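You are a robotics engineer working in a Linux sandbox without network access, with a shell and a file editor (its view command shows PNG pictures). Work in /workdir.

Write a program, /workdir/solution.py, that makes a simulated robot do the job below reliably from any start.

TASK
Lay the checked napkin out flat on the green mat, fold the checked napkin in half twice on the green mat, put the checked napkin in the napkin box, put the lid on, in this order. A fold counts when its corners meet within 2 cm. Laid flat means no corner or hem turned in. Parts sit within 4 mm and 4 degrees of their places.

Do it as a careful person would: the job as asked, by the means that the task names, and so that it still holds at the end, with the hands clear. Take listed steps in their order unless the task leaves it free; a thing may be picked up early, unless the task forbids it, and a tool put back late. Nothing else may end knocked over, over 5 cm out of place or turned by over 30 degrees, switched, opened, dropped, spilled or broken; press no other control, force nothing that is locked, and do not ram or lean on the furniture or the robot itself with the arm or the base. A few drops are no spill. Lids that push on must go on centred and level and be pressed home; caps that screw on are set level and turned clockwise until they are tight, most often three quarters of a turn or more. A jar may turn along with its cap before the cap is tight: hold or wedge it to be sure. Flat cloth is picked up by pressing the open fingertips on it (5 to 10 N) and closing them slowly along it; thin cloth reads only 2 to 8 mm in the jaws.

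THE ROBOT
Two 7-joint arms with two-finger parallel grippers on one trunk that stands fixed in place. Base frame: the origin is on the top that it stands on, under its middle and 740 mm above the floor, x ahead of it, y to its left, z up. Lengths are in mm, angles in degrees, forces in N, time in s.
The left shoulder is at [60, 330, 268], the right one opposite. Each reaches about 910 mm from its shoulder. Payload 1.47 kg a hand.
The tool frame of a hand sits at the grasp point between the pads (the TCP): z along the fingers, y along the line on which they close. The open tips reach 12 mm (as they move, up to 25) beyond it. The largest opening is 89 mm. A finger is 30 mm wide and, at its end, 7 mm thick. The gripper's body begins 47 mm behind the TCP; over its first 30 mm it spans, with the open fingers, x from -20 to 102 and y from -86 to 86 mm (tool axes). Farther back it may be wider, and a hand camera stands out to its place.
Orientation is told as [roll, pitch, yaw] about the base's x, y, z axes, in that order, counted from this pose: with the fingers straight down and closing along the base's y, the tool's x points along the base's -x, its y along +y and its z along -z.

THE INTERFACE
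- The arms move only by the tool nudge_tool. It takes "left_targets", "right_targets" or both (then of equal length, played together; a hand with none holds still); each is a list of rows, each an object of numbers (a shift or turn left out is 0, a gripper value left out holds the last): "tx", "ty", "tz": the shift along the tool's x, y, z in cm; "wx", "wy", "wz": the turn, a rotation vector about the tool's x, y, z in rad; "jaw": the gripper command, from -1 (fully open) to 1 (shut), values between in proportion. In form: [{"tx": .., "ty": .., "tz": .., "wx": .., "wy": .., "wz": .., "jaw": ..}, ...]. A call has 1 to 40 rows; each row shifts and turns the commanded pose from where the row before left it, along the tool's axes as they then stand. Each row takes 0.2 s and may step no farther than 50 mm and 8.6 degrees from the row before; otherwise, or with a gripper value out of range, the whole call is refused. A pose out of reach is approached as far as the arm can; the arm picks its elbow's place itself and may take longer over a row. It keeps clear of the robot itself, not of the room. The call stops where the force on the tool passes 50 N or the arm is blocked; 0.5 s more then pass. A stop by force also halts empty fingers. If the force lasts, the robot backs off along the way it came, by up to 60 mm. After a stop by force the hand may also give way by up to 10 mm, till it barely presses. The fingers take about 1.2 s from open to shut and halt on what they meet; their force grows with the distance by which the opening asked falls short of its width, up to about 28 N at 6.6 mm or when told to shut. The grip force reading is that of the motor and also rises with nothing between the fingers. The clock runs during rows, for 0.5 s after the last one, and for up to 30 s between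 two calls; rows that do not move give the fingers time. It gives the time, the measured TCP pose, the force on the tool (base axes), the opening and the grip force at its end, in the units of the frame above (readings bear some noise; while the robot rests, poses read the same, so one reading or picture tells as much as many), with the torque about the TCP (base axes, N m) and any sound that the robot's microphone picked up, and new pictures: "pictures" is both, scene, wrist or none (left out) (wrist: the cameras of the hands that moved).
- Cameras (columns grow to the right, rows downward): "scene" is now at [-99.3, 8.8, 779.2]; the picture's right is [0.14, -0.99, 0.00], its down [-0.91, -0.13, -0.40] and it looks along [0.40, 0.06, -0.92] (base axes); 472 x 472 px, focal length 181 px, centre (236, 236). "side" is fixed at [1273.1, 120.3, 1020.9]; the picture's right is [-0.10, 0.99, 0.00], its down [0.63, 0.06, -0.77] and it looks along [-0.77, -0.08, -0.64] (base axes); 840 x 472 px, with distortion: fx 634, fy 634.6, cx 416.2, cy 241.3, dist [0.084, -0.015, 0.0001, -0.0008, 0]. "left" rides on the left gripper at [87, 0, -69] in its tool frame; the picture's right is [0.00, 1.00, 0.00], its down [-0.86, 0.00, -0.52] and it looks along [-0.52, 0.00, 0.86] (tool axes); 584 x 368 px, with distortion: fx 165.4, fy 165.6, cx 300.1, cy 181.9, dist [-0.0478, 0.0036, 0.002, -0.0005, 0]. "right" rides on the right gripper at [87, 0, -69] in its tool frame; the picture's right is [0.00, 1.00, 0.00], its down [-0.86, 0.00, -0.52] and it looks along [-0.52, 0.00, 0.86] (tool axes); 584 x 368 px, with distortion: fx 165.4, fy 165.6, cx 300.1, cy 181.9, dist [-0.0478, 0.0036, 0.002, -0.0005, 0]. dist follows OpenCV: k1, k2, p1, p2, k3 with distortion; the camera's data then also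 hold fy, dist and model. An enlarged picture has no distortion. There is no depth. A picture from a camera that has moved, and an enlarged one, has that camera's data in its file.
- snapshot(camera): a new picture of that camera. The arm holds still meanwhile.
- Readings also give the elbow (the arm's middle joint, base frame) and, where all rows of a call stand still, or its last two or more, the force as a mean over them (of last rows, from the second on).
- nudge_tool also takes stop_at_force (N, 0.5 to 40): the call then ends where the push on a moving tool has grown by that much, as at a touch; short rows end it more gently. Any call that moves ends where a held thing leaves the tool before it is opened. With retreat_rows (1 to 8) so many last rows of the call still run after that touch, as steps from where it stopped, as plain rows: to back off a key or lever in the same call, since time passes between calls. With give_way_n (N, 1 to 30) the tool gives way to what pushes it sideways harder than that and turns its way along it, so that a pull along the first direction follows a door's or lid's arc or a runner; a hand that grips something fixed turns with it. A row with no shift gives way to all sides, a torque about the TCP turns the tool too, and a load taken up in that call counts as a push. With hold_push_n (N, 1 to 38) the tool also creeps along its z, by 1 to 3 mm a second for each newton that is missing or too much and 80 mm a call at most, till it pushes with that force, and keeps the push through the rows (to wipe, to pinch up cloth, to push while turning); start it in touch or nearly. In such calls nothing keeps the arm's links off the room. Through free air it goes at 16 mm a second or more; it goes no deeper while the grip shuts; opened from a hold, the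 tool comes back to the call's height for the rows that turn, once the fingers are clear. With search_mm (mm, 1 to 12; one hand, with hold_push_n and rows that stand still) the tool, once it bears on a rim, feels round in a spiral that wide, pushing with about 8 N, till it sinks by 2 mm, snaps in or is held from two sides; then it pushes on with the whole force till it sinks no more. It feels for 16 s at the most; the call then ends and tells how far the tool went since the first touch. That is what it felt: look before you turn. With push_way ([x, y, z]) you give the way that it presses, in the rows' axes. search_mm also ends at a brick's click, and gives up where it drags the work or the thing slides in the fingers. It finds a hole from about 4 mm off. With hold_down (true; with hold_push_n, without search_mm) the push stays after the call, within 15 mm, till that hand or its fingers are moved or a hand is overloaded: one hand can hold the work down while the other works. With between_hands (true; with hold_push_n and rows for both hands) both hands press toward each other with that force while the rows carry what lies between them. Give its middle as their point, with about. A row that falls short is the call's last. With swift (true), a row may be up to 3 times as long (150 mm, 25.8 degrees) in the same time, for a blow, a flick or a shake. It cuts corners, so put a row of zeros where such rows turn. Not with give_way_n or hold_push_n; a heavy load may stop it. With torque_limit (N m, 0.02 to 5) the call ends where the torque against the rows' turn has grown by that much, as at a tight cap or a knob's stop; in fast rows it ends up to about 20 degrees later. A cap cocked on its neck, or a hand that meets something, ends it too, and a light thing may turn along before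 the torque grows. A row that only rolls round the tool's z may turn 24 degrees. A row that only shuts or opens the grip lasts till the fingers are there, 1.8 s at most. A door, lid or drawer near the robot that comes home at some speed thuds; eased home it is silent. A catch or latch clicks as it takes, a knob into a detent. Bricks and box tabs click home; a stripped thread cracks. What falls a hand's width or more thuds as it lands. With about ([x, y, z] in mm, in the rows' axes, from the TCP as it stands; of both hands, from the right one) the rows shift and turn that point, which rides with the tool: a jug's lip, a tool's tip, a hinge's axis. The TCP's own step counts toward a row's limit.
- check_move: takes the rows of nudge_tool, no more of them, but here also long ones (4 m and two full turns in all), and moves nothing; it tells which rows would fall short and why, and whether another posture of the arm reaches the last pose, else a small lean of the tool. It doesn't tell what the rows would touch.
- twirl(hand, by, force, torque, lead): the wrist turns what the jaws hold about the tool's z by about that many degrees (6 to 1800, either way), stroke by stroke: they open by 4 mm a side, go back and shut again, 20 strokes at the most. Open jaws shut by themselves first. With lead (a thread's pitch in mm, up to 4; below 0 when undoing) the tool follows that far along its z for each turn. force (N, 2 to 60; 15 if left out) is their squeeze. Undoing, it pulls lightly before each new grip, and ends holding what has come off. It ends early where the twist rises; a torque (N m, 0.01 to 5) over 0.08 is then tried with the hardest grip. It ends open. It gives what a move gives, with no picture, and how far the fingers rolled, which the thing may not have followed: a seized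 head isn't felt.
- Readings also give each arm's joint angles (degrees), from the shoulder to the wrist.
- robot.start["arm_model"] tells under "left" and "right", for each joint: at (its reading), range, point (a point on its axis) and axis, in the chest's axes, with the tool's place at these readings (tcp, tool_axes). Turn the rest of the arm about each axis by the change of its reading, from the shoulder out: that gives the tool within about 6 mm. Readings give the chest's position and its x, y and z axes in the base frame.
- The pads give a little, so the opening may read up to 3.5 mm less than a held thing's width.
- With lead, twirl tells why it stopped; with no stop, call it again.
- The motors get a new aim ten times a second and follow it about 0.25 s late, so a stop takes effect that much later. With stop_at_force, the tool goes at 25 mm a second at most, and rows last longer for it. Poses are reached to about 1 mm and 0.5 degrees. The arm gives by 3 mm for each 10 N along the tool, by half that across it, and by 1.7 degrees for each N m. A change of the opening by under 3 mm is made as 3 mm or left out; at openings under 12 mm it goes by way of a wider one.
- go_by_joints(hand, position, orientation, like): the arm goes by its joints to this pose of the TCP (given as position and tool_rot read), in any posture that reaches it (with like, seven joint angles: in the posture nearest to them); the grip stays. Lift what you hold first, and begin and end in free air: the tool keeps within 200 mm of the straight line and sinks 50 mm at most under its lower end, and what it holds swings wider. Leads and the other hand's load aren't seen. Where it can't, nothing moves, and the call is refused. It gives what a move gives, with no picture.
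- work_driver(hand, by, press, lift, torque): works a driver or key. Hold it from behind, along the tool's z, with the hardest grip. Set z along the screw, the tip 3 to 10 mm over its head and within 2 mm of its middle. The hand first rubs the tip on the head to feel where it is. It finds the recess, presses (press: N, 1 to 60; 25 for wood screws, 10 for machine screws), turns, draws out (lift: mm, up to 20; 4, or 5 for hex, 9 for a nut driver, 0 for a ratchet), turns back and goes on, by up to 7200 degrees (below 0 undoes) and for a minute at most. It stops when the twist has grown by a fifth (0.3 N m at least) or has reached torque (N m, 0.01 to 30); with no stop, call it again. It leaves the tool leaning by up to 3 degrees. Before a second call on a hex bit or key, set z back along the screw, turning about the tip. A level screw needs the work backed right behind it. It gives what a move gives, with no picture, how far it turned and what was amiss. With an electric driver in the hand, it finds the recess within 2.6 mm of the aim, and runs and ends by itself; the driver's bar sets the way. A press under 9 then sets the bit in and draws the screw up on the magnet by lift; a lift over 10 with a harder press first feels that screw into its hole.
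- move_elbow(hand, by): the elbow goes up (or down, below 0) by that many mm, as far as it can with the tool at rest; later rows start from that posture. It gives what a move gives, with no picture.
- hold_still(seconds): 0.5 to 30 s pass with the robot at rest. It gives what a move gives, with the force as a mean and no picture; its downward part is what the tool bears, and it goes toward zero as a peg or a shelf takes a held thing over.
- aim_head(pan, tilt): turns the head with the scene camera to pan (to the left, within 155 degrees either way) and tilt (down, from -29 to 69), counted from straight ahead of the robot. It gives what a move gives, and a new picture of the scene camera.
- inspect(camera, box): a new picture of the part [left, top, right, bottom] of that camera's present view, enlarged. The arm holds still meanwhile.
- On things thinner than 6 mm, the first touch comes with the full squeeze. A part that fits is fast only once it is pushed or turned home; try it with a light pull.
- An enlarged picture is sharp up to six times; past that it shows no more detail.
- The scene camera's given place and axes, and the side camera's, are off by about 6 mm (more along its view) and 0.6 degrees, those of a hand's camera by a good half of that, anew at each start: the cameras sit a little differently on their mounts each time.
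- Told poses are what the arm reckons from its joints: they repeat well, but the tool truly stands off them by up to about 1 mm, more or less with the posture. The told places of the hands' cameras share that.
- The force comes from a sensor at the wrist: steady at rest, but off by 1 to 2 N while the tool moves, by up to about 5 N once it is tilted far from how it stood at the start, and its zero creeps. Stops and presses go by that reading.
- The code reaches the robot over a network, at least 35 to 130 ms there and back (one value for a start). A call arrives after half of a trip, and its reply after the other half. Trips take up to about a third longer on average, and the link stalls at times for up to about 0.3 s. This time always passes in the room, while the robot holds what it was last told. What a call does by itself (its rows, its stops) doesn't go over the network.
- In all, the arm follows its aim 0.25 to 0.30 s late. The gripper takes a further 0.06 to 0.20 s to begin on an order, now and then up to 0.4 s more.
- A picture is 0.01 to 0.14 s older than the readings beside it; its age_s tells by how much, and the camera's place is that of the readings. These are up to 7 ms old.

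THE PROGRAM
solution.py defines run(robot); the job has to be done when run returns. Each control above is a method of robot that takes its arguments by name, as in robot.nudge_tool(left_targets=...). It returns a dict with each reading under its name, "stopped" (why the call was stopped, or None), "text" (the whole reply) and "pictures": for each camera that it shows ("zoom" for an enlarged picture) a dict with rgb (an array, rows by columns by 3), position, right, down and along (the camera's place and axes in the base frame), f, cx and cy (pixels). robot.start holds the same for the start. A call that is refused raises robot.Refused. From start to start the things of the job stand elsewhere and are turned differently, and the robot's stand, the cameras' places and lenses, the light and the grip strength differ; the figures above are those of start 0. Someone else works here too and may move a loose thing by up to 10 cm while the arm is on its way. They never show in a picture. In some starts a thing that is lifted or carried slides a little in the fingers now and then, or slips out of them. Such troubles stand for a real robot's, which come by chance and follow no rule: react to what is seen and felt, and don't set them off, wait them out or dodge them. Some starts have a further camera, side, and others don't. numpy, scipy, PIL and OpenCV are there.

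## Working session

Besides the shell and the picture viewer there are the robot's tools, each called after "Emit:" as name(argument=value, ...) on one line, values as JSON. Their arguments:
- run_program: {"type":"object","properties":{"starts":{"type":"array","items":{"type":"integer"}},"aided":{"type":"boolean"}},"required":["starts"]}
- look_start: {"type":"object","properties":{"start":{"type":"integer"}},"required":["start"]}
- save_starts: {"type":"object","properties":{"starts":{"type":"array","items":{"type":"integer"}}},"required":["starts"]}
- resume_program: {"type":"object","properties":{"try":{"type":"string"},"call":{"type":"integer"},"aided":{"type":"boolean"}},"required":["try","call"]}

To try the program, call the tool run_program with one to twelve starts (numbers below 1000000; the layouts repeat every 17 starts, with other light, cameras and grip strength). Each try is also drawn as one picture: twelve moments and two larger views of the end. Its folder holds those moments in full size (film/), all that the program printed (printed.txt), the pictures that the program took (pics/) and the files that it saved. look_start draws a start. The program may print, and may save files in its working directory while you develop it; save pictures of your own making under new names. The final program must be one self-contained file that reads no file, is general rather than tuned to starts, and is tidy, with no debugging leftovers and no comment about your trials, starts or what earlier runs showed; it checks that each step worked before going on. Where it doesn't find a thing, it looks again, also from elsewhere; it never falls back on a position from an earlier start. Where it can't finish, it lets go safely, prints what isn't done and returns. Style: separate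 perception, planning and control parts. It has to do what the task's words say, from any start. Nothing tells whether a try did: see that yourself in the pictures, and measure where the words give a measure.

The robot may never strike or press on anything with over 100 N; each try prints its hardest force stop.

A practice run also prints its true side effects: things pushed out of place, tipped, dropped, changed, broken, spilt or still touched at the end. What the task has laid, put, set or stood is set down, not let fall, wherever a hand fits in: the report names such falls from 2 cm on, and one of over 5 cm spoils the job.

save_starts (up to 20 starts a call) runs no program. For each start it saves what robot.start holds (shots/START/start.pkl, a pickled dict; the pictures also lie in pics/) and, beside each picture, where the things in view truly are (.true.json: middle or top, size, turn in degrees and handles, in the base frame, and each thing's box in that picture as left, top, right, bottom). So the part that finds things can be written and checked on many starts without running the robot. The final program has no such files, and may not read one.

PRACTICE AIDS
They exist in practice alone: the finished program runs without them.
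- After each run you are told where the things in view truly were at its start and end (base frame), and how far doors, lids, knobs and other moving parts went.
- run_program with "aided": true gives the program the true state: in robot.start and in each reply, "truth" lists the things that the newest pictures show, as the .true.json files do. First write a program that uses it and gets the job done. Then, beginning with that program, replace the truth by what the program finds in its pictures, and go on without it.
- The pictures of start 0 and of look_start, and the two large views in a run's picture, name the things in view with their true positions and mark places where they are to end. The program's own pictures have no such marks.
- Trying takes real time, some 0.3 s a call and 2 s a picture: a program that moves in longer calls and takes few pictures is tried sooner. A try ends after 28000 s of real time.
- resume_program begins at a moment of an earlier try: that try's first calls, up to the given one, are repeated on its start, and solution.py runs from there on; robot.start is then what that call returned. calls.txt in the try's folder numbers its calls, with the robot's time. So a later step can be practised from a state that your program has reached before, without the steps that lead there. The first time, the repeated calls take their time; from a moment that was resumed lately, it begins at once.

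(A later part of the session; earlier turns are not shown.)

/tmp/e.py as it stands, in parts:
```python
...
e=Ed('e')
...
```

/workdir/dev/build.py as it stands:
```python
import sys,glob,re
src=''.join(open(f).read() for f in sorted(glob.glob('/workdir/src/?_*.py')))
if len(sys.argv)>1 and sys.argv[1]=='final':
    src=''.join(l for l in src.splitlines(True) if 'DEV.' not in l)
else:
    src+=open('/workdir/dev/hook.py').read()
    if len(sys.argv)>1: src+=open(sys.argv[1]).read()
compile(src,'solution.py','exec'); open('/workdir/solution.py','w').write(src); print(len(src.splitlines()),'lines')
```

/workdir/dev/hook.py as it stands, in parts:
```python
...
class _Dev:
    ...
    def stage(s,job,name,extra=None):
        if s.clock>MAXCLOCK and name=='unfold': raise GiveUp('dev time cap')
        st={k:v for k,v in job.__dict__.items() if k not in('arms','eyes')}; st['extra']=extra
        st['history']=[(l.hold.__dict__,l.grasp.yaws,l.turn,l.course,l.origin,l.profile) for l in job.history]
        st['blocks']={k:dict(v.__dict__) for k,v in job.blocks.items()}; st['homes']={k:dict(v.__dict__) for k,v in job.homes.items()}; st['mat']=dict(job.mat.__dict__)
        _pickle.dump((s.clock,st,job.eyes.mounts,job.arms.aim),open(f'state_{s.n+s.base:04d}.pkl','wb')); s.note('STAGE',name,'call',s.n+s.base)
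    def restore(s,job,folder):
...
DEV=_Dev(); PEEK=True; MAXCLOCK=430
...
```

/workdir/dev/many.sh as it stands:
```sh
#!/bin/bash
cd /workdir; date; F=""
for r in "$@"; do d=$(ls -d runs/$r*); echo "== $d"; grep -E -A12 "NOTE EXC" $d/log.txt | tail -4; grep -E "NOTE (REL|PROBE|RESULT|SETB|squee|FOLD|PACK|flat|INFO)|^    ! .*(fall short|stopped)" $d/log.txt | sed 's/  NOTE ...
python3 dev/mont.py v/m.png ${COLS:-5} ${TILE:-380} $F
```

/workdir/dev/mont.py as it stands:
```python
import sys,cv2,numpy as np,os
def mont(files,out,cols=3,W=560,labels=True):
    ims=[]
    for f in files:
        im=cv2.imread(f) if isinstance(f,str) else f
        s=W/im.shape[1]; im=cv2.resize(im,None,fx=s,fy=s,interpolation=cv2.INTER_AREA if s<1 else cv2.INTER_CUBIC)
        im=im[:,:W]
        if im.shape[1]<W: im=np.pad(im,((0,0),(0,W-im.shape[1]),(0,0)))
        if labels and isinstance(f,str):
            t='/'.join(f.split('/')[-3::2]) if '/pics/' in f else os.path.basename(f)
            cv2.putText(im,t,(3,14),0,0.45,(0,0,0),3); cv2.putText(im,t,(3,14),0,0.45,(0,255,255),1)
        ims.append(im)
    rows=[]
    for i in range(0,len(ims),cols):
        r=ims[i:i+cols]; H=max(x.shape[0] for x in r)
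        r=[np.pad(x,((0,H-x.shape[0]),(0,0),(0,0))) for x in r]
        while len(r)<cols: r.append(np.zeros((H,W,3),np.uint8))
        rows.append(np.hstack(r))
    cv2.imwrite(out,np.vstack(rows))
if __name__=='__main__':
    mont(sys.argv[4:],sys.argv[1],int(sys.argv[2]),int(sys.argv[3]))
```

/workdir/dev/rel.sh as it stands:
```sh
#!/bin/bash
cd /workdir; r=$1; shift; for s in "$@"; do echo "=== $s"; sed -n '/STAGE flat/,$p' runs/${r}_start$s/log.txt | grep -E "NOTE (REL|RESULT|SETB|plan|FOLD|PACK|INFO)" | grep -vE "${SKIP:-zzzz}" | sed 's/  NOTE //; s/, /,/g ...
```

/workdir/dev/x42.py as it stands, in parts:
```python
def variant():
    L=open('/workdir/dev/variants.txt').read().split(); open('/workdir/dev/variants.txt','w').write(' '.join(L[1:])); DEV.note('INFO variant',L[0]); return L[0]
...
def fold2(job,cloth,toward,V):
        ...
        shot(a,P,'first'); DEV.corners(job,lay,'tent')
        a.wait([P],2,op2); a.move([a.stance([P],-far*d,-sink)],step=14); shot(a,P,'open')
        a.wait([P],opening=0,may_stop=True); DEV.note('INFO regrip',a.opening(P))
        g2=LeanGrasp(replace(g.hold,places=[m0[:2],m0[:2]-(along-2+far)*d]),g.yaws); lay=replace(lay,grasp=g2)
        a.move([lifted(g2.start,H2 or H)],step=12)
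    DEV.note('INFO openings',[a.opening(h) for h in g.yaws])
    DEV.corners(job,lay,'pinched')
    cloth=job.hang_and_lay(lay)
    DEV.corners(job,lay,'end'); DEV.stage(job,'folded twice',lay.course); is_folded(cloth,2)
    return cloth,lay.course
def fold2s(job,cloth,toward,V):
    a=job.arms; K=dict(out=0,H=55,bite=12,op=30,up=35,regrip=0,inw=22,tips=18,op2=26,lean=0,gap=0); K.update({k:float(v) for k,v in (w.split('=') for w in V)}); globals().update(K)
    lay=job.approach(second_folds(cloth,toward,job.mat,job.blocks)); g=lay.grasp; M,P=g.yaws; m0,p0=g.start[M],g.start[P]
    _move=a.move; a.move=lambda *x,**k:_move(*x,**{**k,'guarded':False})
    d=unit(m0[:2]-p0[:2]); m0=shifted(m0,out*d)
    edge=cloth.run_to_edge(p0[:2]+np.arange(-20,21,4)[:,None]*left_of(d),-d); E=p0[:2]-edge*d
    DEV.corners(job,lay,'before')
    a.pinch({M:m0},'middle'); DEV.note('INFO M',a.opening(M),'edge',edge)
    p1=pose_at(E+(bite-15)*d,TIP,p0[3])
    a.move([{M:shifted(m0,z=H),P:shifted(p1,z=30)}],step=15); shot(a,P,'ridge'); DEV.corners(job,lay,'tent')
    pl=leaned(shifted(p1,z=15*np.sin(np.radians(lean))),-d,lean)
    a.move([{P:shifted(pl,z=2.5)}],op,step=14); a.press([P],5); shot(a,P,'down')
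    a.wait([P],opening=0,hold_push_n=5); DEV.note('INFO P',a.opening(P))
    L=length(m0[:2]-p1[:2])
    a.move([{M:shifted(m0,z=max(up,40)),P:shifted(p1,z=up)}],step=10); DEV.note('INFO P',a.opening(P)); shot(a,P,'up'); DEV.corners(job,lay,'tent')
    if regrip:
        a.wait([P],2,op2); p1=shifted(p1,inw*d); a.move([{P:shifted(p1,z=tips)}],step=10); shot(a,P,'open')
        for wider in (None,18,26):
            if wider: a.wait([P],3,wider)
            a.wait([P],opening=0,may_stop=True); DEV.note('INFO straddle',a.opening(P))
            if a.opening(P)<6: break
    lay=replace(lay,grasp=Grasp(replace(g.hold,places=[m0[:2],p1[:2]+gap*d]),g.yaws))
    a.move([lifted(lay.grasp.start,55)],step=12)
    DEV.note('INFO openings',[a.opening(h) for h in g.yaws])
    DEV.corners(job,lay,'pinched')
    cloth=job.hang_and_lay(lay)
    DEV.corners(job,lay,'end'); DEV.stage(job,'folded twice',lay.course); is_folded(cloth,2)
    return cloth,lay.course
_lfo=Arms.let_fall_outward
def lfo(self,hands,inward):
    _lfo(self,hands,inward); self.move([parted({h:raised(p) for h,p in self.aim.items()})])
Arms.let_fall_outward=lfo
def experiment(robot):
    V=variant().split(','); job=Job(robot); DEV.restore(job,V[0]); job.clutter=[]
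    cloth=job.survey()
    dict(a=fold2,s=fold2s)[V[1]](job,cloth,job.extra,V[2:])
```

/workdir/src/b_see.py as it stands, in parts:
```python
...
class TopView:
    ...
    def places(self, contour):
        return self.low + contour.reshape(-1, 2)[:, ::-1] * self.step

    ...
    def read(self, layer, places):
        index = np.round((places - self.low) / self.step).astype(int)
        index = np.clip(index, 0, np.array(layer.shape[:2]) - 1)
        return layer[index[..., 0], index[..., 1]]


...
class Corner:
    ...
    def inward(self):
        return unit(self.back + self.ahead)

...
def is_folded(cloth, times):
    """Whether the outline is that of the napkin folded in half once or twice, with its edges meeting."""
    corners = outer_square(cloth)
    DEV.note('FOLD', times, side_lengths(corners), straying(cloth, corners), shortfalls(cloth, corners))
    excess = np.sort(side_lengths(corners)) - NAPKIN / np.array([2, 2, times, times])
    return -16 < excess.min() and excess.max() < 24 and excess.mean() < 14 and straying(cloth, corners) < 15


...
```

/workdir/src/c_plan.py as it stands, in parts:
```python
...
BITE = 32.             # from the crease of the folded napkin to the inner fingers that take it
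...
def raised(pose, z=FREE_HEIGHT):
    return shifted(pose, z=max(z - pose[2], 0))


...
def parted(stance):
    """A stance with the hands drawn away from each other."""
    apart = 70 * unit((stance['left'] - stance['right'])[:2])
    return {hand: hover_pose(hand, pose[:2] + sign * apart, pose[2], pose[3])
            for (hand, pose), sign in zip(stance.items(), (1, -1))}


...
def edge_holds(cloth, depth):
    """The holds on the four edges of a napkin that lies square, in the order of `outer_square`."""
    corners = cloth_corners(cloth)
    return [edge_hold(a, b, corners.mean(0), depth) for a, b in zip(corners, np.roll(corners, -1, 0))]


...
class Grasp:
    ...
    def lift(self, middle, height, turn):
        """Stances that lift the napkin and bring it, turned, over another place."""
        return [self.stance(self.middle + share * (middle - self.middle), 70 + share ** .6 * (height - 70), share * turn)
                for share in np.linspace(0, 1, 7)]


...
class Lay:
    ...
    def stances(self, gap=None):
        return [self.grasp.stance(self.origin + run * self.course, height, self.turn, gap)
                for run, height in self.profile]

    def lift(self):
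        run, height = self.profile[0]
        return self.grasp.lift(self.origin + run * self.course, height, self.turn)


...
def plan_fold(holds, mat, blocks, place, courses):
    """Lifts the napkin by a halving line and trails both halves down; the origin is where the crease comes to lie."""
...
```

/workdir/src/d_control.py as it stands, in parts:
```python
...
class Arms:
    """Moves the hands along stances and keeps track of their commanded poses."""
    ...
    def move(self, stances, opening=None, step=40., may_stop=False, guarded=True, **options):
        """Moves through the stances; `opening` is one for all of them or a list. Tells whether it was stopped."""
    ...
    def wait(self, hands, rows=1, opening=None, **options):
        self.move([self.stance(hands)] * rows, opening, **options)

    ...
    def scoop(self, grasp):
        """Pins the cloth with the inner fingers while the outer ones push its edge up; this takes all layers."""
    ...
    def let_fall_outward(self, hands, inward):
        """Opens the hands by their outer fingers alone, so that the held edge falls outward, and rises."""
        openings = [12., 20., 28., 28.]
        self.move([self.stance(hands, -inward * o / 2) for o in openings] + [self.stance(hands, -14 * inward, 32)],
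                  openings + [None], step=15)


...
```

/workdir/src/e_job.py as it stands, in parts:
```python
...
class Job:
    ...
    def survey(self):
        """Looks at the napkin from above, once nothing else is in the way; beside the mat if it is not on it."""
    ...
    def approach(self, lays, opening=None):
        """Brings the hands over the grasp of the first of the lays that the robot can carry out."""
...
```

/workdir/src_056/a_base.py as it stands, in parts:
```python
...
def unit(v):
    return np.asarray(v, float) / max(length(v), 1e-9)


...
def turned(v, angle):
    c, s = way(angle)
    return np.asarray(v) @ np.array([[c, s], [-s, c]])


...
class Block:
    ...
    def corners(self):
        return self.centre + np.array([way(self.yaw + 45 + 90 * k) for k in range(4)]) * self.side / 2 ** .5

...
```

```bash
cd /workdir; ls runs | tr '\n' ' ' | cut -c1-3000; echo; SKIP="is_folded|FOLD|PACK|plan" dev/rel.sh 039 1 2 5 8 10 13 16 2>/dev/null | head -120; tail -5 runs/059_start8/log.txt | cut -c1-250
```

```text
002_start7 003_start3 003_start6 003_start7 003_start9 004_start0 004_start12 004_start14 004_start15 004_start3 004_start6 004_start7 004_start9 005_start0 005_start14 005_start15 005_start3 005_start4 005_start7 006_start3 007_start3 008_start3 009_start7 010_start3 011_start3 012_start3 013_start3 014_start3 015_start3 016_start3 017_start3 018_start3 019_start3 020_start0 020_start14 020_start15 020_start3 020_start4 020_start7 021_start0 021_start12 021_start14 021_start15 021_start3 021_start4 021_start7 021_start9 022_start0 022_start12 022_start14 022_start15 022_start3 022_start4 022_start7 022_start9 023_start3 024_start0 025_start0 026_start0 027_start0 027_start1 027_start12 027_start14 027_start15 027_start2 027_start3 027_start4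 027_start5 027_start7 027_start8 027_start9 028_start0 028_start1 028_start10 028_start12 028_start2 028_start3 028_start4 028_start5 028_start6 028_start7 028_start8 028_start9 029_start2 030_start6 031_start2 032_start2 033_start2 034_start2 035_start2 036_start2 037_start2 038_start2 039_start1 039_start10 039_start11 039_start13 039_start14 039_start16 039_start2 039_start3 039_start4 039_start5 039_start7 039_start8 040_start8 041_start8 042_start8 043_start8 044_start8 045_start8 046_start8 047_start8 048_start8 049_start8 050_start8 051_start8 052_start8 053_start8 054_start8 055_start8 056_start8 057_start8 058_start8 059_start8 060_start8 061_start8 062_start8 

=== 1
before [[-158,-156,3],[-152,156,3],[149,-148,18],[149,152,1]]
pinched [[-143,-158,2],[-138,155,3],[134,-152,17],[136,155,1]]
hang [[235,-158,31],[233,152,37],[259,-146,40],[240,157,41]]
landed [[156,-158,6],[152,151,5],[153,-147,19],[151,156,6]]
end [[156,-158,7],[153,151,4],[153,-147,19],[151,156,5]]
RESULT [5,17,298,303,309,314] top 19.0
before [[-156,72,5],[-151,74,4],[147,74,19],[158,77,7]]
tent [[-140,54,6],[-135,56,5],[134,54,19],[146,57,7]]
INFO straddle [4.0]
pinched [[-114,71,1],[-110,71,1],[102,69,20],[115,75,7]]
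hang [[230,79,50],[230,76,47],[281,73,67],[258,85,47]]
landed [[121,75,15],[137,81,9],[126,83,32],[141,92,18]]
end [[120,75,15],[135,81,8],[125,82,32],[140,91,18]]
RESULT [15,18,19,22,26,26] top 32.0
before [[108,64,15],[114,70,32],[124,68,8],[130,78,18]]
INFO scoop {'left': np.float64(1.1820783474398588),'right': np.float64(-0.6379216525601414)} [9.7,3.6]
pinched [[113,69,14],[119,76,32],[128,76,6],[134,84,19]]
hang [[232,63,34],[252,77,57],[228,25,5],[254,23,1]]
landed [[152,55,14],[136,78,23],[171,25,2],[191,23,4]]
end [[153,58,14],[135,79,22],[171,26,2],[190,24,4]]
RESULT [19,29,39,51,67,80] top 28.0
=== 2
SETBACK approach the left hand fell short of its aim
SETBACK approach the left hand fell short of its aim
before [[-152,-163,1],[-153,146,7],[156,-153,6],[152,156,6]]
pinched [[-140,-164,1],[-141,147,7],[140,-156,7],[140,154,6]]
hang [[242,-144,40],[235,147,33],[243,-158,36],[251,149,34]]
landed [[143,-151,6],[156,151,1],[156,-158,10],[156,152,8]]
end [[142,-150,6],[154,151,1],[154,-158,10],[154,152,8]]
RESULT [7,15,301,302,309,310] top 10.0
before [[-156,-75,10],[-148,-63,6],[153,-74,1],[154,-74,8]]
tent [[-149,-49,9],[-140,-38,6],[147,-51,1],[146,-50,9]]
INFO straddle [2.0]
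pinched [[-112,-78,6],[-132,-47,11],[152,-39,1],[145,-42,10]]
hang [[233,-79,52],[194,26,10],[267,21,1],[259,-50,23]]
landed [[139,-78,5],[159,24,8],[210,49,1],[167,-50,7]]
end [[138,-79,4],[158,24,8],[209,48,1],[166,-50,4]]
RESULT [40,57,75,105,107,146] top 31.0
=== 5
before [[-155,-156,1],[-159,151,1],[158,-152,1],[145,158,2]]
pinched [[-143,-154,1],[-142,153,1],[142,-156,1],[137,154,2]]
hang [[233,-153,33],[237,149,30],[233,-153,32],[248,154,37]]
landed [[157,-156,1],[158,157,4],[159,-157,1],[155,155,8]]
end [[156,-156,1],[157,157,4],[158,-157,1],[153,155,8]]
RESULT [2,6,311,312,313,314] top 13.0
before [[-157,-79,1],[-156,-77,1],[157,-75,4],[155,-71,8]]
tent [[-146,-52,1],[-145,-51,1],[148,-51,4],[146,-48,8]]
INFO straddle [3.2]
pinched [[-113,-78,1],[-117,-73,1],[123,-66,9],[111,-69,6]]
hang [[235,-86,53],[233,-74,38],[253,-73,40],[255,-79,57]]
landed [[137,-88,5],[158,-72,2],[153,-75,12],[140,-77,8]]
end [[136,-88,6],[157,-72,1],[153,-75,12],[139,-77,8]]
RESULT [12,12,15,20,22,27] top 28.0
before [[122,-79,6],[123,-68,8],[137,-64,12],[141,-61,1]]
INFO scoop {'right': np.float64(0.5320783474398567),'left': np.float64(1.1720783474398573)} [2.9,9.0]
pinched [[128,-78,6],[127,-67,8],[142,-64,12],[146,-61,2]]
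hang [[234,-69,32],[254,-63,49],[231,-11,1],[213,-11,1]]
landed [[162,-61,6],[145,-61,8],[187,3,14],[193,13,3]]
end [[160,-62,6],[143,-62,7],[187,1,14],[192,11,3]]
RESULT [16,17,69,77,80,88] top 29.0
=== 8
before [[-154,-155,1],[-155,157,3],[155,-154,1],[148,154,1]]
pinched [[-140,-157,1],[-142,158,3],[140,-156,1],[137,159,1]]
hang [[236,-157,32],[226,156,37],[236,-155,34],[234,159,41]]
landed [[158,-156,3],[155,158,1],[156,-155,4],[153,160,1]]
end [[158,-156,3],[153,159,1],[157,-155,4],[151,160,1]]
RESULT [2,2,314,315,315,316] top 15.0
before [[-156,74,1],[-155,76,1],[159,78,4],[160,79,3]]
tent [[-146,56,2],[-147,59,1],[143,54,4],[149,56,4]]
INFO straddle [3.1]
pinched [[-115,78,1],[-126,75,1],[115,73,5],[129,72,5]]
hang [[216,76,51],[232,77,36],[252,82,56],[254,79,36]]
landed [[137,78,8],[158,70,1],[143,73,6],[160,73,4]]
end [[136,79,8],[156,71,1],[141,74,6],[158,74,4]]
RESULT [5,7,16,17,23,23] top 22.0
before [[122,64,6],[118,69,8],[137,59,1],[139,62,4]]
INFO scoop {'left': np.float64(0.7920783474398583),'right': np.float64(-0.527921652560142)} [3.1,2.3]
pinched [[125,65,6],[120,70,7],[140,60,1],[141,63,5]]
hang [[246,63,48],[240,68,44],[243,67,32],[248,62,31]]
landed [[146,66,7],[145,73,6],[159,67,5],[160,65,6]]
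end [[145,66,7],[144,73,7],[158,67,5],[160,65,6]]
RESULT [3,7,13,15,15,18] top 18.0
INFO packing middle
before [[127,73,7],[141,67,5],[143,65,6],[128,66,7]]
INFO scoop {'left': np.float64(0.20207834743985842)} [2.3]
pinched [[132,71,7],[146,65,5],[147,62,6],[132,63,7]]
hang [[8,50,43],[22,53,32],[45,60,33],[56,32,48]]
landed [[-13,74,10],[0,70,12],[0,68,18],[-7,49,11]]
end [[-13,74,10],[0,71,11],[0,68,17],[-11,50,9]]
RESULT [7,13,16,23,24,24] top 24.0
=== 10
before [[-151,-156,2],[-140,136,1],[129,-123,21],[149,163,2]]
pinched [[-136,-161,2],[-131,144,1],[114,-124,20],[134,163,3]]
hang [[222,-154,36],[232,131,61],[255,-134,49],[218,156,47]]
landed [[153,-153,1],[121,149,6],[140,-130,30],[148,166,1]]
end [[152,-153,1],[122,149,5],[140,-130,30],[148,166,2]]
RESULT [31,39,281,297,304,319] top 30.0
before [[-139,47,5],[-155,74,2],[141,56,30],[164,67,1]]
tent [[-137,44,5],[-144,66,2],[128,32,28],[157,45,1]]
INFO straddle [2.8]
pinched [[-122,59,1],[-111,84,1],[105,48,27],[132,63,1]]
hang [[224,64,36],[220,88,58],[265,59,66],[232,74,29]]
landed [[147,64,1],[108,82,8],[129,57,34],[156,72,1]]
end [[146,64,1],[106,82,9],[130,58,32],[155,71,1]]
RESULT [11,35,41,42,45,51] top 32.0
=== 13
before [[-136,-133,1],[-103,155,1],[148,-157,2],[136,141,1]]
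pinched [[-122,-134,1],[-96,156,1],[140,-158,1],[137,151,1]]
hang [[238,-137,56],[237,159,39],[243,-157,35],[234,148,44]]
landed [[125,-134,3],[154,159,1],[157,-153,9],[156,153,1]]
end [[125,-134,2],[151,159,1],[157,-154,11],[153,153,1]]
RESULT [6,39,288,294,307,313] top 20.0
before [[-159,70,1],[-153,72,1],[134,49,2],[154,81,11]]
tent [[-150,49,1],[-144,51,2],[123,25,1],[145,54,13]]
INFO straddle [2.8]
pinched [[-140,55,4],[-119,63,1],[95,42,3],[111,79,1]]
hang [[207,52,24],[208,68,57],[248,45,67],[246,84,55]]
landed [[162,68,1],[113,67,3],[121,46,8],[137,80,2]]
end [[162,68,1],[113,67,2],[120,46,8],[136,82,3]]
                                       ~~~~~^^^^^^^^^^^^^^^^^^^^^^^^^^^^
  File "solution.py", line 1314, in move
    raise Setback(stopped)
<run_path>.Setback: the left hand fell short of its aim
```

```bash
cd /workdir; ls runs/039_start5/*.png | tail -22 | tr '\n' ' '; grep -n -B8 -A8 "INFO scoop" runs/039_start5/log.txt | cut -c1-260
```

```text
runs/039_start5/peek_0145_pinched_l.png runs/039_start5/peek_0146_pinched_r.png runs/039_start5/peek_0149_hang_r.png runs/039_start5/peek_0151_landed_r.png runs/039_start5/peek_0163_tent_l.png runs/039_start5/peek_0168_pinched_r.png runs/039_start5/peek_0169_pinched_l.png runs/039_start5/peek_0172_hang_l.png runs/039_start5/peek_0174_landed_l.png runs/039_start5/peek_0186_pinched_r.png runs/039_start5/peek_0187_pinched_l.png runs/039_start5/peek_0190_hang_l.png runs/039_start5/peek_0192_landed_l.png runs/039_start5/top_01.png runs/039_start5/top_02.png runs/039_start5/top_03.png runs/039_start5/top_04.png runs/039_start5/top_05.png runs/039_start5/top_06.png runs/039_start5/top_07.png runs/039_start5/top_08.png runs/039_start5/top_09.png 266-    ! every row is in reach
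267-  NOTE plan hem w157 rl t6 c0 -235
268-  NOTE REL before [[122, -79, 6], [123, -68, 8], [137, -64, 12], [141, -61, 1]]
269-[181 1268s c319.7] nudge 5  l:[490.1  55.4  29.3] [ -2.4   0.1 -96. ] F[0.0, 0.2, 0.5] M[-0.03, -0.02, -0.01] o41.9 g0 j[38, -28, 135] r:[478.7 -64.6  29.2] [ 2.5  0.  84.1] F[-0.2, -0.8, 0.0] M[0.14, -0.01, -0.02] o42.2 g0 j[36, -25, 145]
270-[182 1275s c320.7] nudge 2 {'hold_push_n': 5} l:[490.   55.8  26.1] [ -2.4   0.1 -96. ] F[-0.5, 0.5, 2.7] M[-0.04, 0.03, 0.0] o41.9 g0 j[37, -28, 135] r:[478.9 -65.3  25.3] [ 2.5 -0.1 84.1] F[-0.4, -0.2, 1.5] M[0.08, 0.0, 0.0] o42.2 g0 j[36, -25, 145]
271-[183 1283s c321.7] nudge 2 {'hold_push_n': 5} l:[490.2  55.6  25.8] [ -2.5   0.1 -96. ] F[-1.0, 0.8, 4.7] M[-0.01, 0.07, -0.01] o41.9 g1 j[37, -28, 135] r:[479.  -65.1  25.1] [ 2.5 -0.1 84. ] F[-1.3, -0.8, 4.5] M[0.08, 0.05, -0.01] o42.2 g1 j[36, -25, 145]
272-[184 1329s c326.1] nudge 19  l:[472.7  56.2  27.7] [ -2.3   0.2 -95.9] F[0.8, -0.5, 4.0] M[-0.02, 0.01, -0.01] o9.3 g22 j[38, -27, 136] r:[460.7 -63.9  27.1] [ 2.5 -0.1 83.7] F[0.6, -0.4, 3.6] M[0.16, -0.06, 0.0] o6.1 g19 j[37, -24, 146]
273-[185 1341s c327.6] nudge 1  l:[471.8  56.6  41.3] [ -2.5   0.3 -95.8] F[-0.1, 0.1, 0.3] M[-0.04, -0.02, -0.02] o9.0 g21 j[39, -25, 135] r:[459.1 -64.3  40.2] [ 2.7  0.  83.8] F[-0.4, -0.5, 0.0] M[0.12, -0.05, 0.01] o2.9 g11 j[38, -22, 145]
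274:  NOTE INFO scoop {'right': np.float64(0.5320783474398567), 'left': np.float64(1.1720783474398573)} [2.9, 9.0]
275-[186 1343s c327.6] inspe  {'camera': 'right', 'box': [110, 50, 490, 310]}
276-  TRUE napkin [[345, 88, 6], [325, 73, 2], [329, 75, 12], [344, 77, 8]] open 0.24 top 30.0 d [25, 11, 16, 11, 21, 20]
277-[187 1344s c327.6] inspe  {'camera': 'left', 'box': [110, 50, 490, 310]}
278-  NOTE REL pinched [[128, -78, 6], [127, -67, 8], [142, -64, 12], [146, -61, 2]]
279-[188 1377s c331.6] nudge 16  l:[252.2  60.7 203.2] [ -0.1  -0.3 -90. ] F[-0.1, -0.2, 0.2] M[-0.02, -0.01, -0.01] o9.3 g22 j[45, 28, 120] r:[251.  -60.7 202.8] [-0.1  0.  90.1] F[-0.8, 0.0, -0.5] M[0.07, -0.11, 0.0] o2.9 g11 j[43, 26, 122]
280-[189 1385s c332.8] nudge 3  l:[252.6  60.7 203.3] [ -0.1  -0.2 -90. ] F[0.0, -0.1, 0.2] M[-0.03, 0.01, -0.02] o9.3 g22 j[45, 28, 120] r:[251.5 -60.7 202.9] [ 0.   0.  90.1] F[-0.4, -0.3, -0.4] M[0.1, -0.06, 0.01] o2.9 g11 j[43, 26, 122]
281-[190 1386s c332.8] inspe  {'camera': 'left', 'box': [110, 50, 490, 310]}
282-  TRUE napkin [[253, 69, 32], [274, 11, 1], [256, 11, 1], [233, 63, 49]] open 0.09 top 192.0 d [69, 18, 74, 27, 66, 82]
```

```bash
cd /workdir; python3 dev/mont.py v/m.png 4 480 runs/039_start5/top_08.png runs/039_start5/peek_0186_pinched_r.png runs/039_start5/peek_0187_pinched_l.png runs/039_start5/peek_0190_hang_l.png $(ls runs/039_start1/top_* | tail -2 | head -1) $(ls runs/039_start1/peek_* | tail -4 | head -3)
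```

```text
(no output)
```

View /workdir/v/m.png

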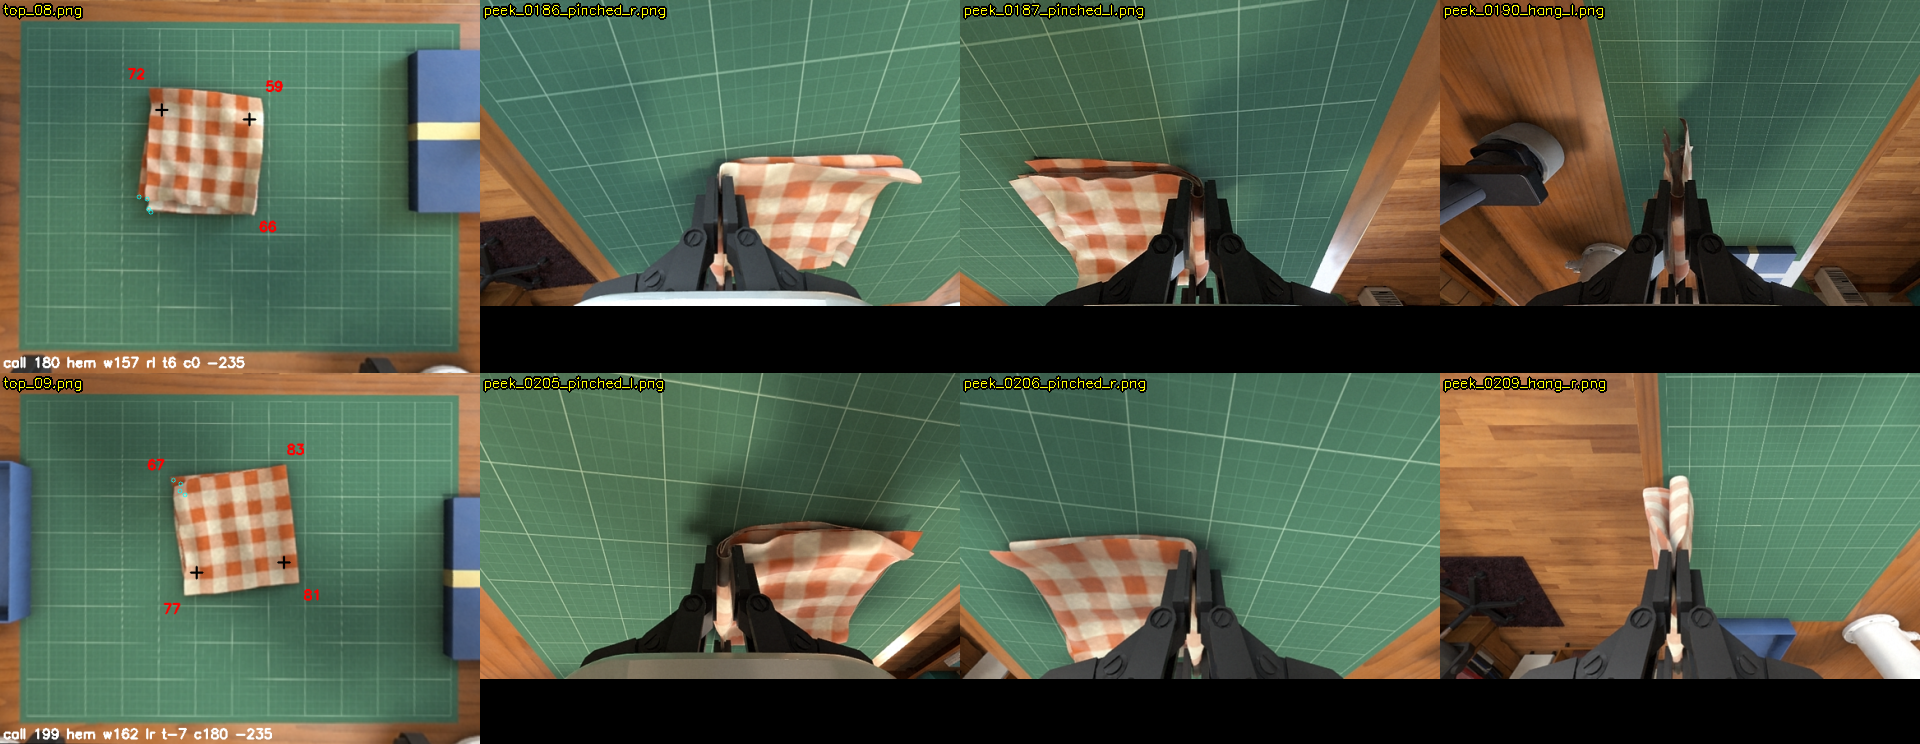

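```bash
cd /workdir; python3 - <<'E'
s=open('dev/x42.py').read()
a=s.index('def fold2s'); b=s.index('_lfo=Arms')
s=s[:a]+s[b:]
s=s.replace("""    DEV.corners(job,lay,'end'); DEV.stage(job,'folded twice',lay.course); is_folded(cloth,2)
    return cloth,lay.course
""","""    DEV.corners(job,lay,'end'); DEV.stage(job,'folded twice',lay.course); is_folded(cloth,2)
    a.move=_move
    return cloth,lay.course,turned(d,lay.turn)
""")
s=s[:s.index('_lfo=Arms')]+'''
_lfo=Arms.let_fall_outward
def lfo(self,hands,inward):
    _lfo(self,hands,inward)
    if len(hands)==2: self.move([parted({h:raised(p) for h,p in self.aim.items()})],guarded=False)
Arms.let_fall_outward=lfo
def relay(job,cloth,toward,n,courses,gap=121.2):
    a=job.arms
    h=min(edge_holds(cloth,BITE),key=lambda e:e.inward@toward); m=np.mean(h.places,0); u=unit(h.places[1]-h.places[0])
    h=replace(h,places=[m] if n==1 else [m-u*gap/2,m+u*gap/2])
    lay=job.approach(plan_fold([h],job.mat,job.blocks,(400,0),courses),BITE+10); hands=list(lay.grasp.yaws)
    DEV.corners(job,lay,'before'); a.scoop(lay.grasp); DEV.corners(job,lay,'pinched')
    a.move(lay.lift(),step=25); a.wait(hands,3); DEV.corners(job,lay,'hang')
    a.move(lay.stances(),step=15); DEV.corners(job,lay,'landed'); a.let_fall_outward(hands,-lay.course)
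    cloth=job.survey(); DEV.corners(job,lay,'end'); DEV.stage(job,'relaid',lay.course); is_folded(cloth,2)
    return cloth,lay.course
def experiment(robot):
    V=variant().split(','); job=Job(robot); DEV.restore(job,V[0]); job.clutter=[]
    cloth=job.survey()
    cloth,c2,m=fold2(job,cloth,job.extra,V[2:])
    for k in V[1]:
        cloth,m=relay(job,cloth,m,int(k),(180,0))
'''
open('dev/x43.py','w').write(s)
E
echo "039_start8,12,along=86,tips=16,op=32,beta=12,l2=11" > dev/variants.txt; python3 dev/build.py dev/x43.py
```

```text
1995 lines
```

Emit:
resume_program(try="039_start8", call=159, aided=true)

```text
start 8: the program ran to its end; ended at 387 s after 68 calls; force stops 0; side effects: none; picture: runs/063_start8/film.png
truly, at the start (base frame, mm): checked napkin middle [383.0, -50.0, 22.0], its own corners [[463.0, -90.0, 1.0], [407.0, 15.0, 1.0], [423.0, -12.0, 23.0], [300.0, -149.0, 12.0]], 18% lying open; green mat top [315.0, -50.0, 0.0], turned 90.0 degrees; napkin box top [309.0, 169.0, 4.0], turned -151.0 degrees; napkin box middle [309.0, 169.0, 20.0], turned -151.0 degrees; bow lid middle [294.0, -331.0, 22.0], turned 148.0 degrees
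truly, at the end (base frame, mm): checked napkin middle [422.0, 40.0, 9.0], its own corners [[531.0, 62.0, 12.0], [527.0, 42.0, 2.0], [474.0, -46.0, 5.0], [460.0, -55.0, 1.0]], 30% lying open; green mat top [315.0, -50.0, 0.0], turned 90.0 degrees; napkin box top [312.0, 380.0, 4.0], turned -180.0 degrees; napkin box middle [312.0, 380.0, 20.0], turned -180.0 degrees; bow lid middle [312.0, -384.0, 22.0], turned -179.0 degrees
```

```bash
cd /workdir; PICK="top_|hang|pinched" COLS=12 TILE=320 dev/many.sh 063; python3 dev/mont.py v/m.png 5 380 $(ls -tr runs/063*/top_* runs/063*/peek_* | grep -E "top_|hang|pinched")
```

```text
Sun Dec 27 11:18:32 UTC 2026
== runs/063_start8
INFO variant 039_start8,12,along=86,tips=16,op=32,beta=12,l2=11
before [[-156,74,1],[-155,76,1],[159,78,4],[160,79,3]]
INFO M 2.3
tent [[-137,52,2],[-140,57,1],[143,47,4],[150,48,4]]
INFO straddle 3.1
INFO openings [2.3,2.7]
pinched [[-104,90,2],[-109,93,1],[107,85,4],[115,88,4]]
hang [[228,72,51],[228,75,41],[239,68,49],[240,74,37]]
landed [[116,101,4],[137,82,1],[132,93,4],[136,103,5]]
end [[119,101,3],[139,81,1],[135,95,4],[139,103,4]]
RESULT [9,15,18,20,23,29] top 23.0
FOLD 2 [164.1 165.1 159.2 154.3] 5.9 [4.8 7.3 3.  4.3]
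before [[127,-51,3],[106,-71,1],[129,-71,4],[121,-67,4]]
INFO scoop {'left': np.float64(0.5520783474398563)} [7.1]
pinched [[129,-52,3],[109,-73,1],[131,-73,4],[124,-69,4]]
hang [[180,7,6],[200,-15,1],[261,-59,37],[265,-47,40]]
landed [[164,9,16],[178,-15,4],[150,-77,8],[143,-76,4]]
end [[164,9,17],[178,-15,4],[147,-78,7],[140,-76,4]]
RESULT [8,31,70,72,89,89] top 37.0
FOLD 2 [120.9 191.4 169.7 163.2] 9.0 [ 8.3  7.5 13.2 12.5]
before [[121,-57,7],[115,-54,4],[154,6,4],[140,30,17]]
INFO scoop {'left': np.float64(-0.5679216525601447),'right': np.float64(-1.2279216525601413)} [3.6,2.1]
pinched [[125,-54,9],[118,-52,7],[154,7,3],[140,31,15]]
hang [[206,-31,34],[223,-46,68],[220,20,1],[239,39,10]]
landed [[152,-46,5],[138,-56,1],[204,41,2],[209,61,12]]
end [[151,-46,5],[137,-55,1],[204,42,2],[208,62,12]]
RESULT [17,23,103,118,122,137] top 29.0
FOLD 2 [146.8 220.6 162.3 218.3] 31.2 [26.3 32.9 35.2 12. ]
```

View /workdir/v/m.png

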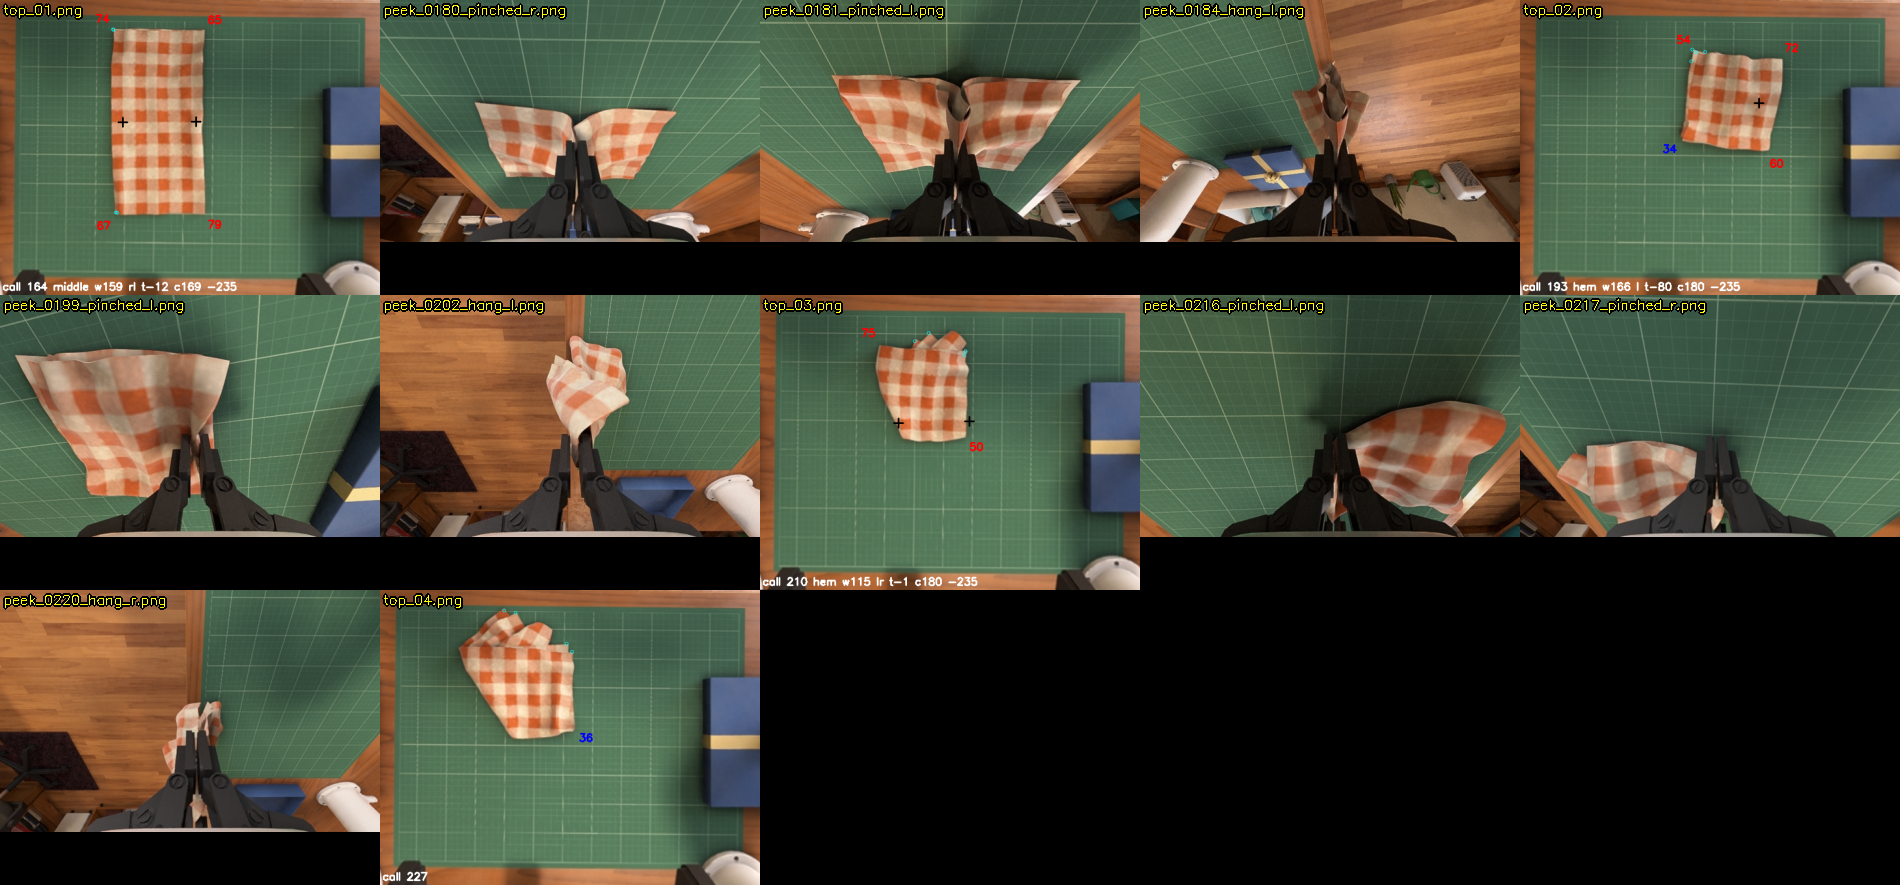

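```bash
cd /workdir; ls -t dev/x*.py | tr '\n' ' '; echo; grep -l -i "edge" dev/x*.py | tr '\n' ' '; echo; for r in 023 024 025 026 029 030 031 032 033 034 035 036 037 038 040 041 042 043 044 045 046 047 048 049 050 051 052 053 054 055 056; do d=$(ls -d runs/$r*); echo "$r $(grep -m1 'INFO variant' $d/log.txt | cut -c20-) | $(grep 'NOTE plan' $d/log.txt | sed 's/  NOTE plan //' | cut -d' ' -f1-3 | tr '\n' ';' | tail -c 60) | $(grep 'NOTE RESULT' $d/log.txt | sed 's/  NOTE RESULT //; s/, /,/g; s/top.*//' | tr '\n' ' ')"; done
```

```text
dev/x43.py dev/x42.py dev/x41.py dev/x40.py dev/x39.py dev/x37.py dev/x34.py dev/x34_.py dev/xmid.py dev/xlib.py dev/x32.py dev/x30.py dev/x29.py dev/x28.py dev/x25.py dev/x23.py 
dev/x23.py dev/x25.py dev/x28.py dev/x29.py dev/x39.py dev/x40.py dev/x42.py dev/x43.py 
023  |  | 38 3.5 8 [2.0,2.0] 38 2.5 14 [2.0,2.0] 
024  |  | 
025  |  | 
026  |  | 
029  |  | 
030  |  | 
031  | corner w162 rl;corner w308 l; | f2 [8,9,11,19,26,29]  packed [13,16,186,190,195,199]  
032  |  | 
033  | middle w160 lr; | f2 [5,8,9,34,37,38]  
034  none | middle w160 lr; | f2 [7,90,91,104,137,141]  
035  high | middle w160 lr; | f2 [24,58,67,101,122,123]  
036  Mfirst | middle w160 lr; | f2 [6,16,16,19,19,20]  
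037  |  | 
038  | middle w160 lr;hem w157 l; | [7,9,9,22,23,26]  [7,34,94,96,97,97]  
040  039_start8,lean,10,10,18 | middle w160 rl;middle w161 rl; | [4,104,114,114,125,129]  
041  039_start8,pressed,35,40,10 | middle w160 rl; | [27,71,80,96,125,127]  
042  039_start8,pressed,35,40,24 | middle w159 rl; | [27,109,125,132,160,172]  
043  039_start8,regrip,45,26,22 | middle w160 rl; | [9,27,28,33,35,44]  
044  039_start8,explore,0,0/45/0,40/45/0,80/45/0,80/45/20,100/70/20 | middle w160 rl; | 
045  039_start8,explore,12,0/45/0,0/45/25,40/45/25,60/70/25,80/90/35 | middle w160 rl; | 
046  039_start8,tow,45,28,15,38 | middle w160 rl; | [4,14,15,18,21,23]  
047  039_start8,tow,45,40,25,40 | middle w160 rl; | [4,7,10,11,13,20]  
048  039_start8,feed,45,30,26,40,15,4 | middle w160 rl; | [6,15,19,30,34,48]  
049  039_start8,feed,45,36,34,40,12,10 | middle w160 rl; | [20,59,61,74,83,94]  
050  039_start8,feed,30,30,28,40,20,0 | middle w159 rl; | [6,118,140,146,156,160]  
051  039_start8,deep,45,20,35,32,20,40,0 | middle w160 rl; | [5,6,7,16,18,19]  
052  039_start8,deep,35,8,30,30,18,40,4 | middle w160 rl; | [5,7,9,24,30,33]  
053  039_start8,spread,1,32,66,84,0,18 | middle w159 rl; | [5,25,28,30,52,56]  
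054  039_start8,spread,0,24,60,84,14,18 | middle w160 rl; | [4,11,13,14,14,23]  
055  039_start8,strip,6,12,12,50 | middle w160 rl;middle w160 rl; | [17,88,112,117,184,194]  
056  039_start8,tow,45,18,10,40,n152 | middle w159 rl; | [6,9,11,11,14,15]  
```

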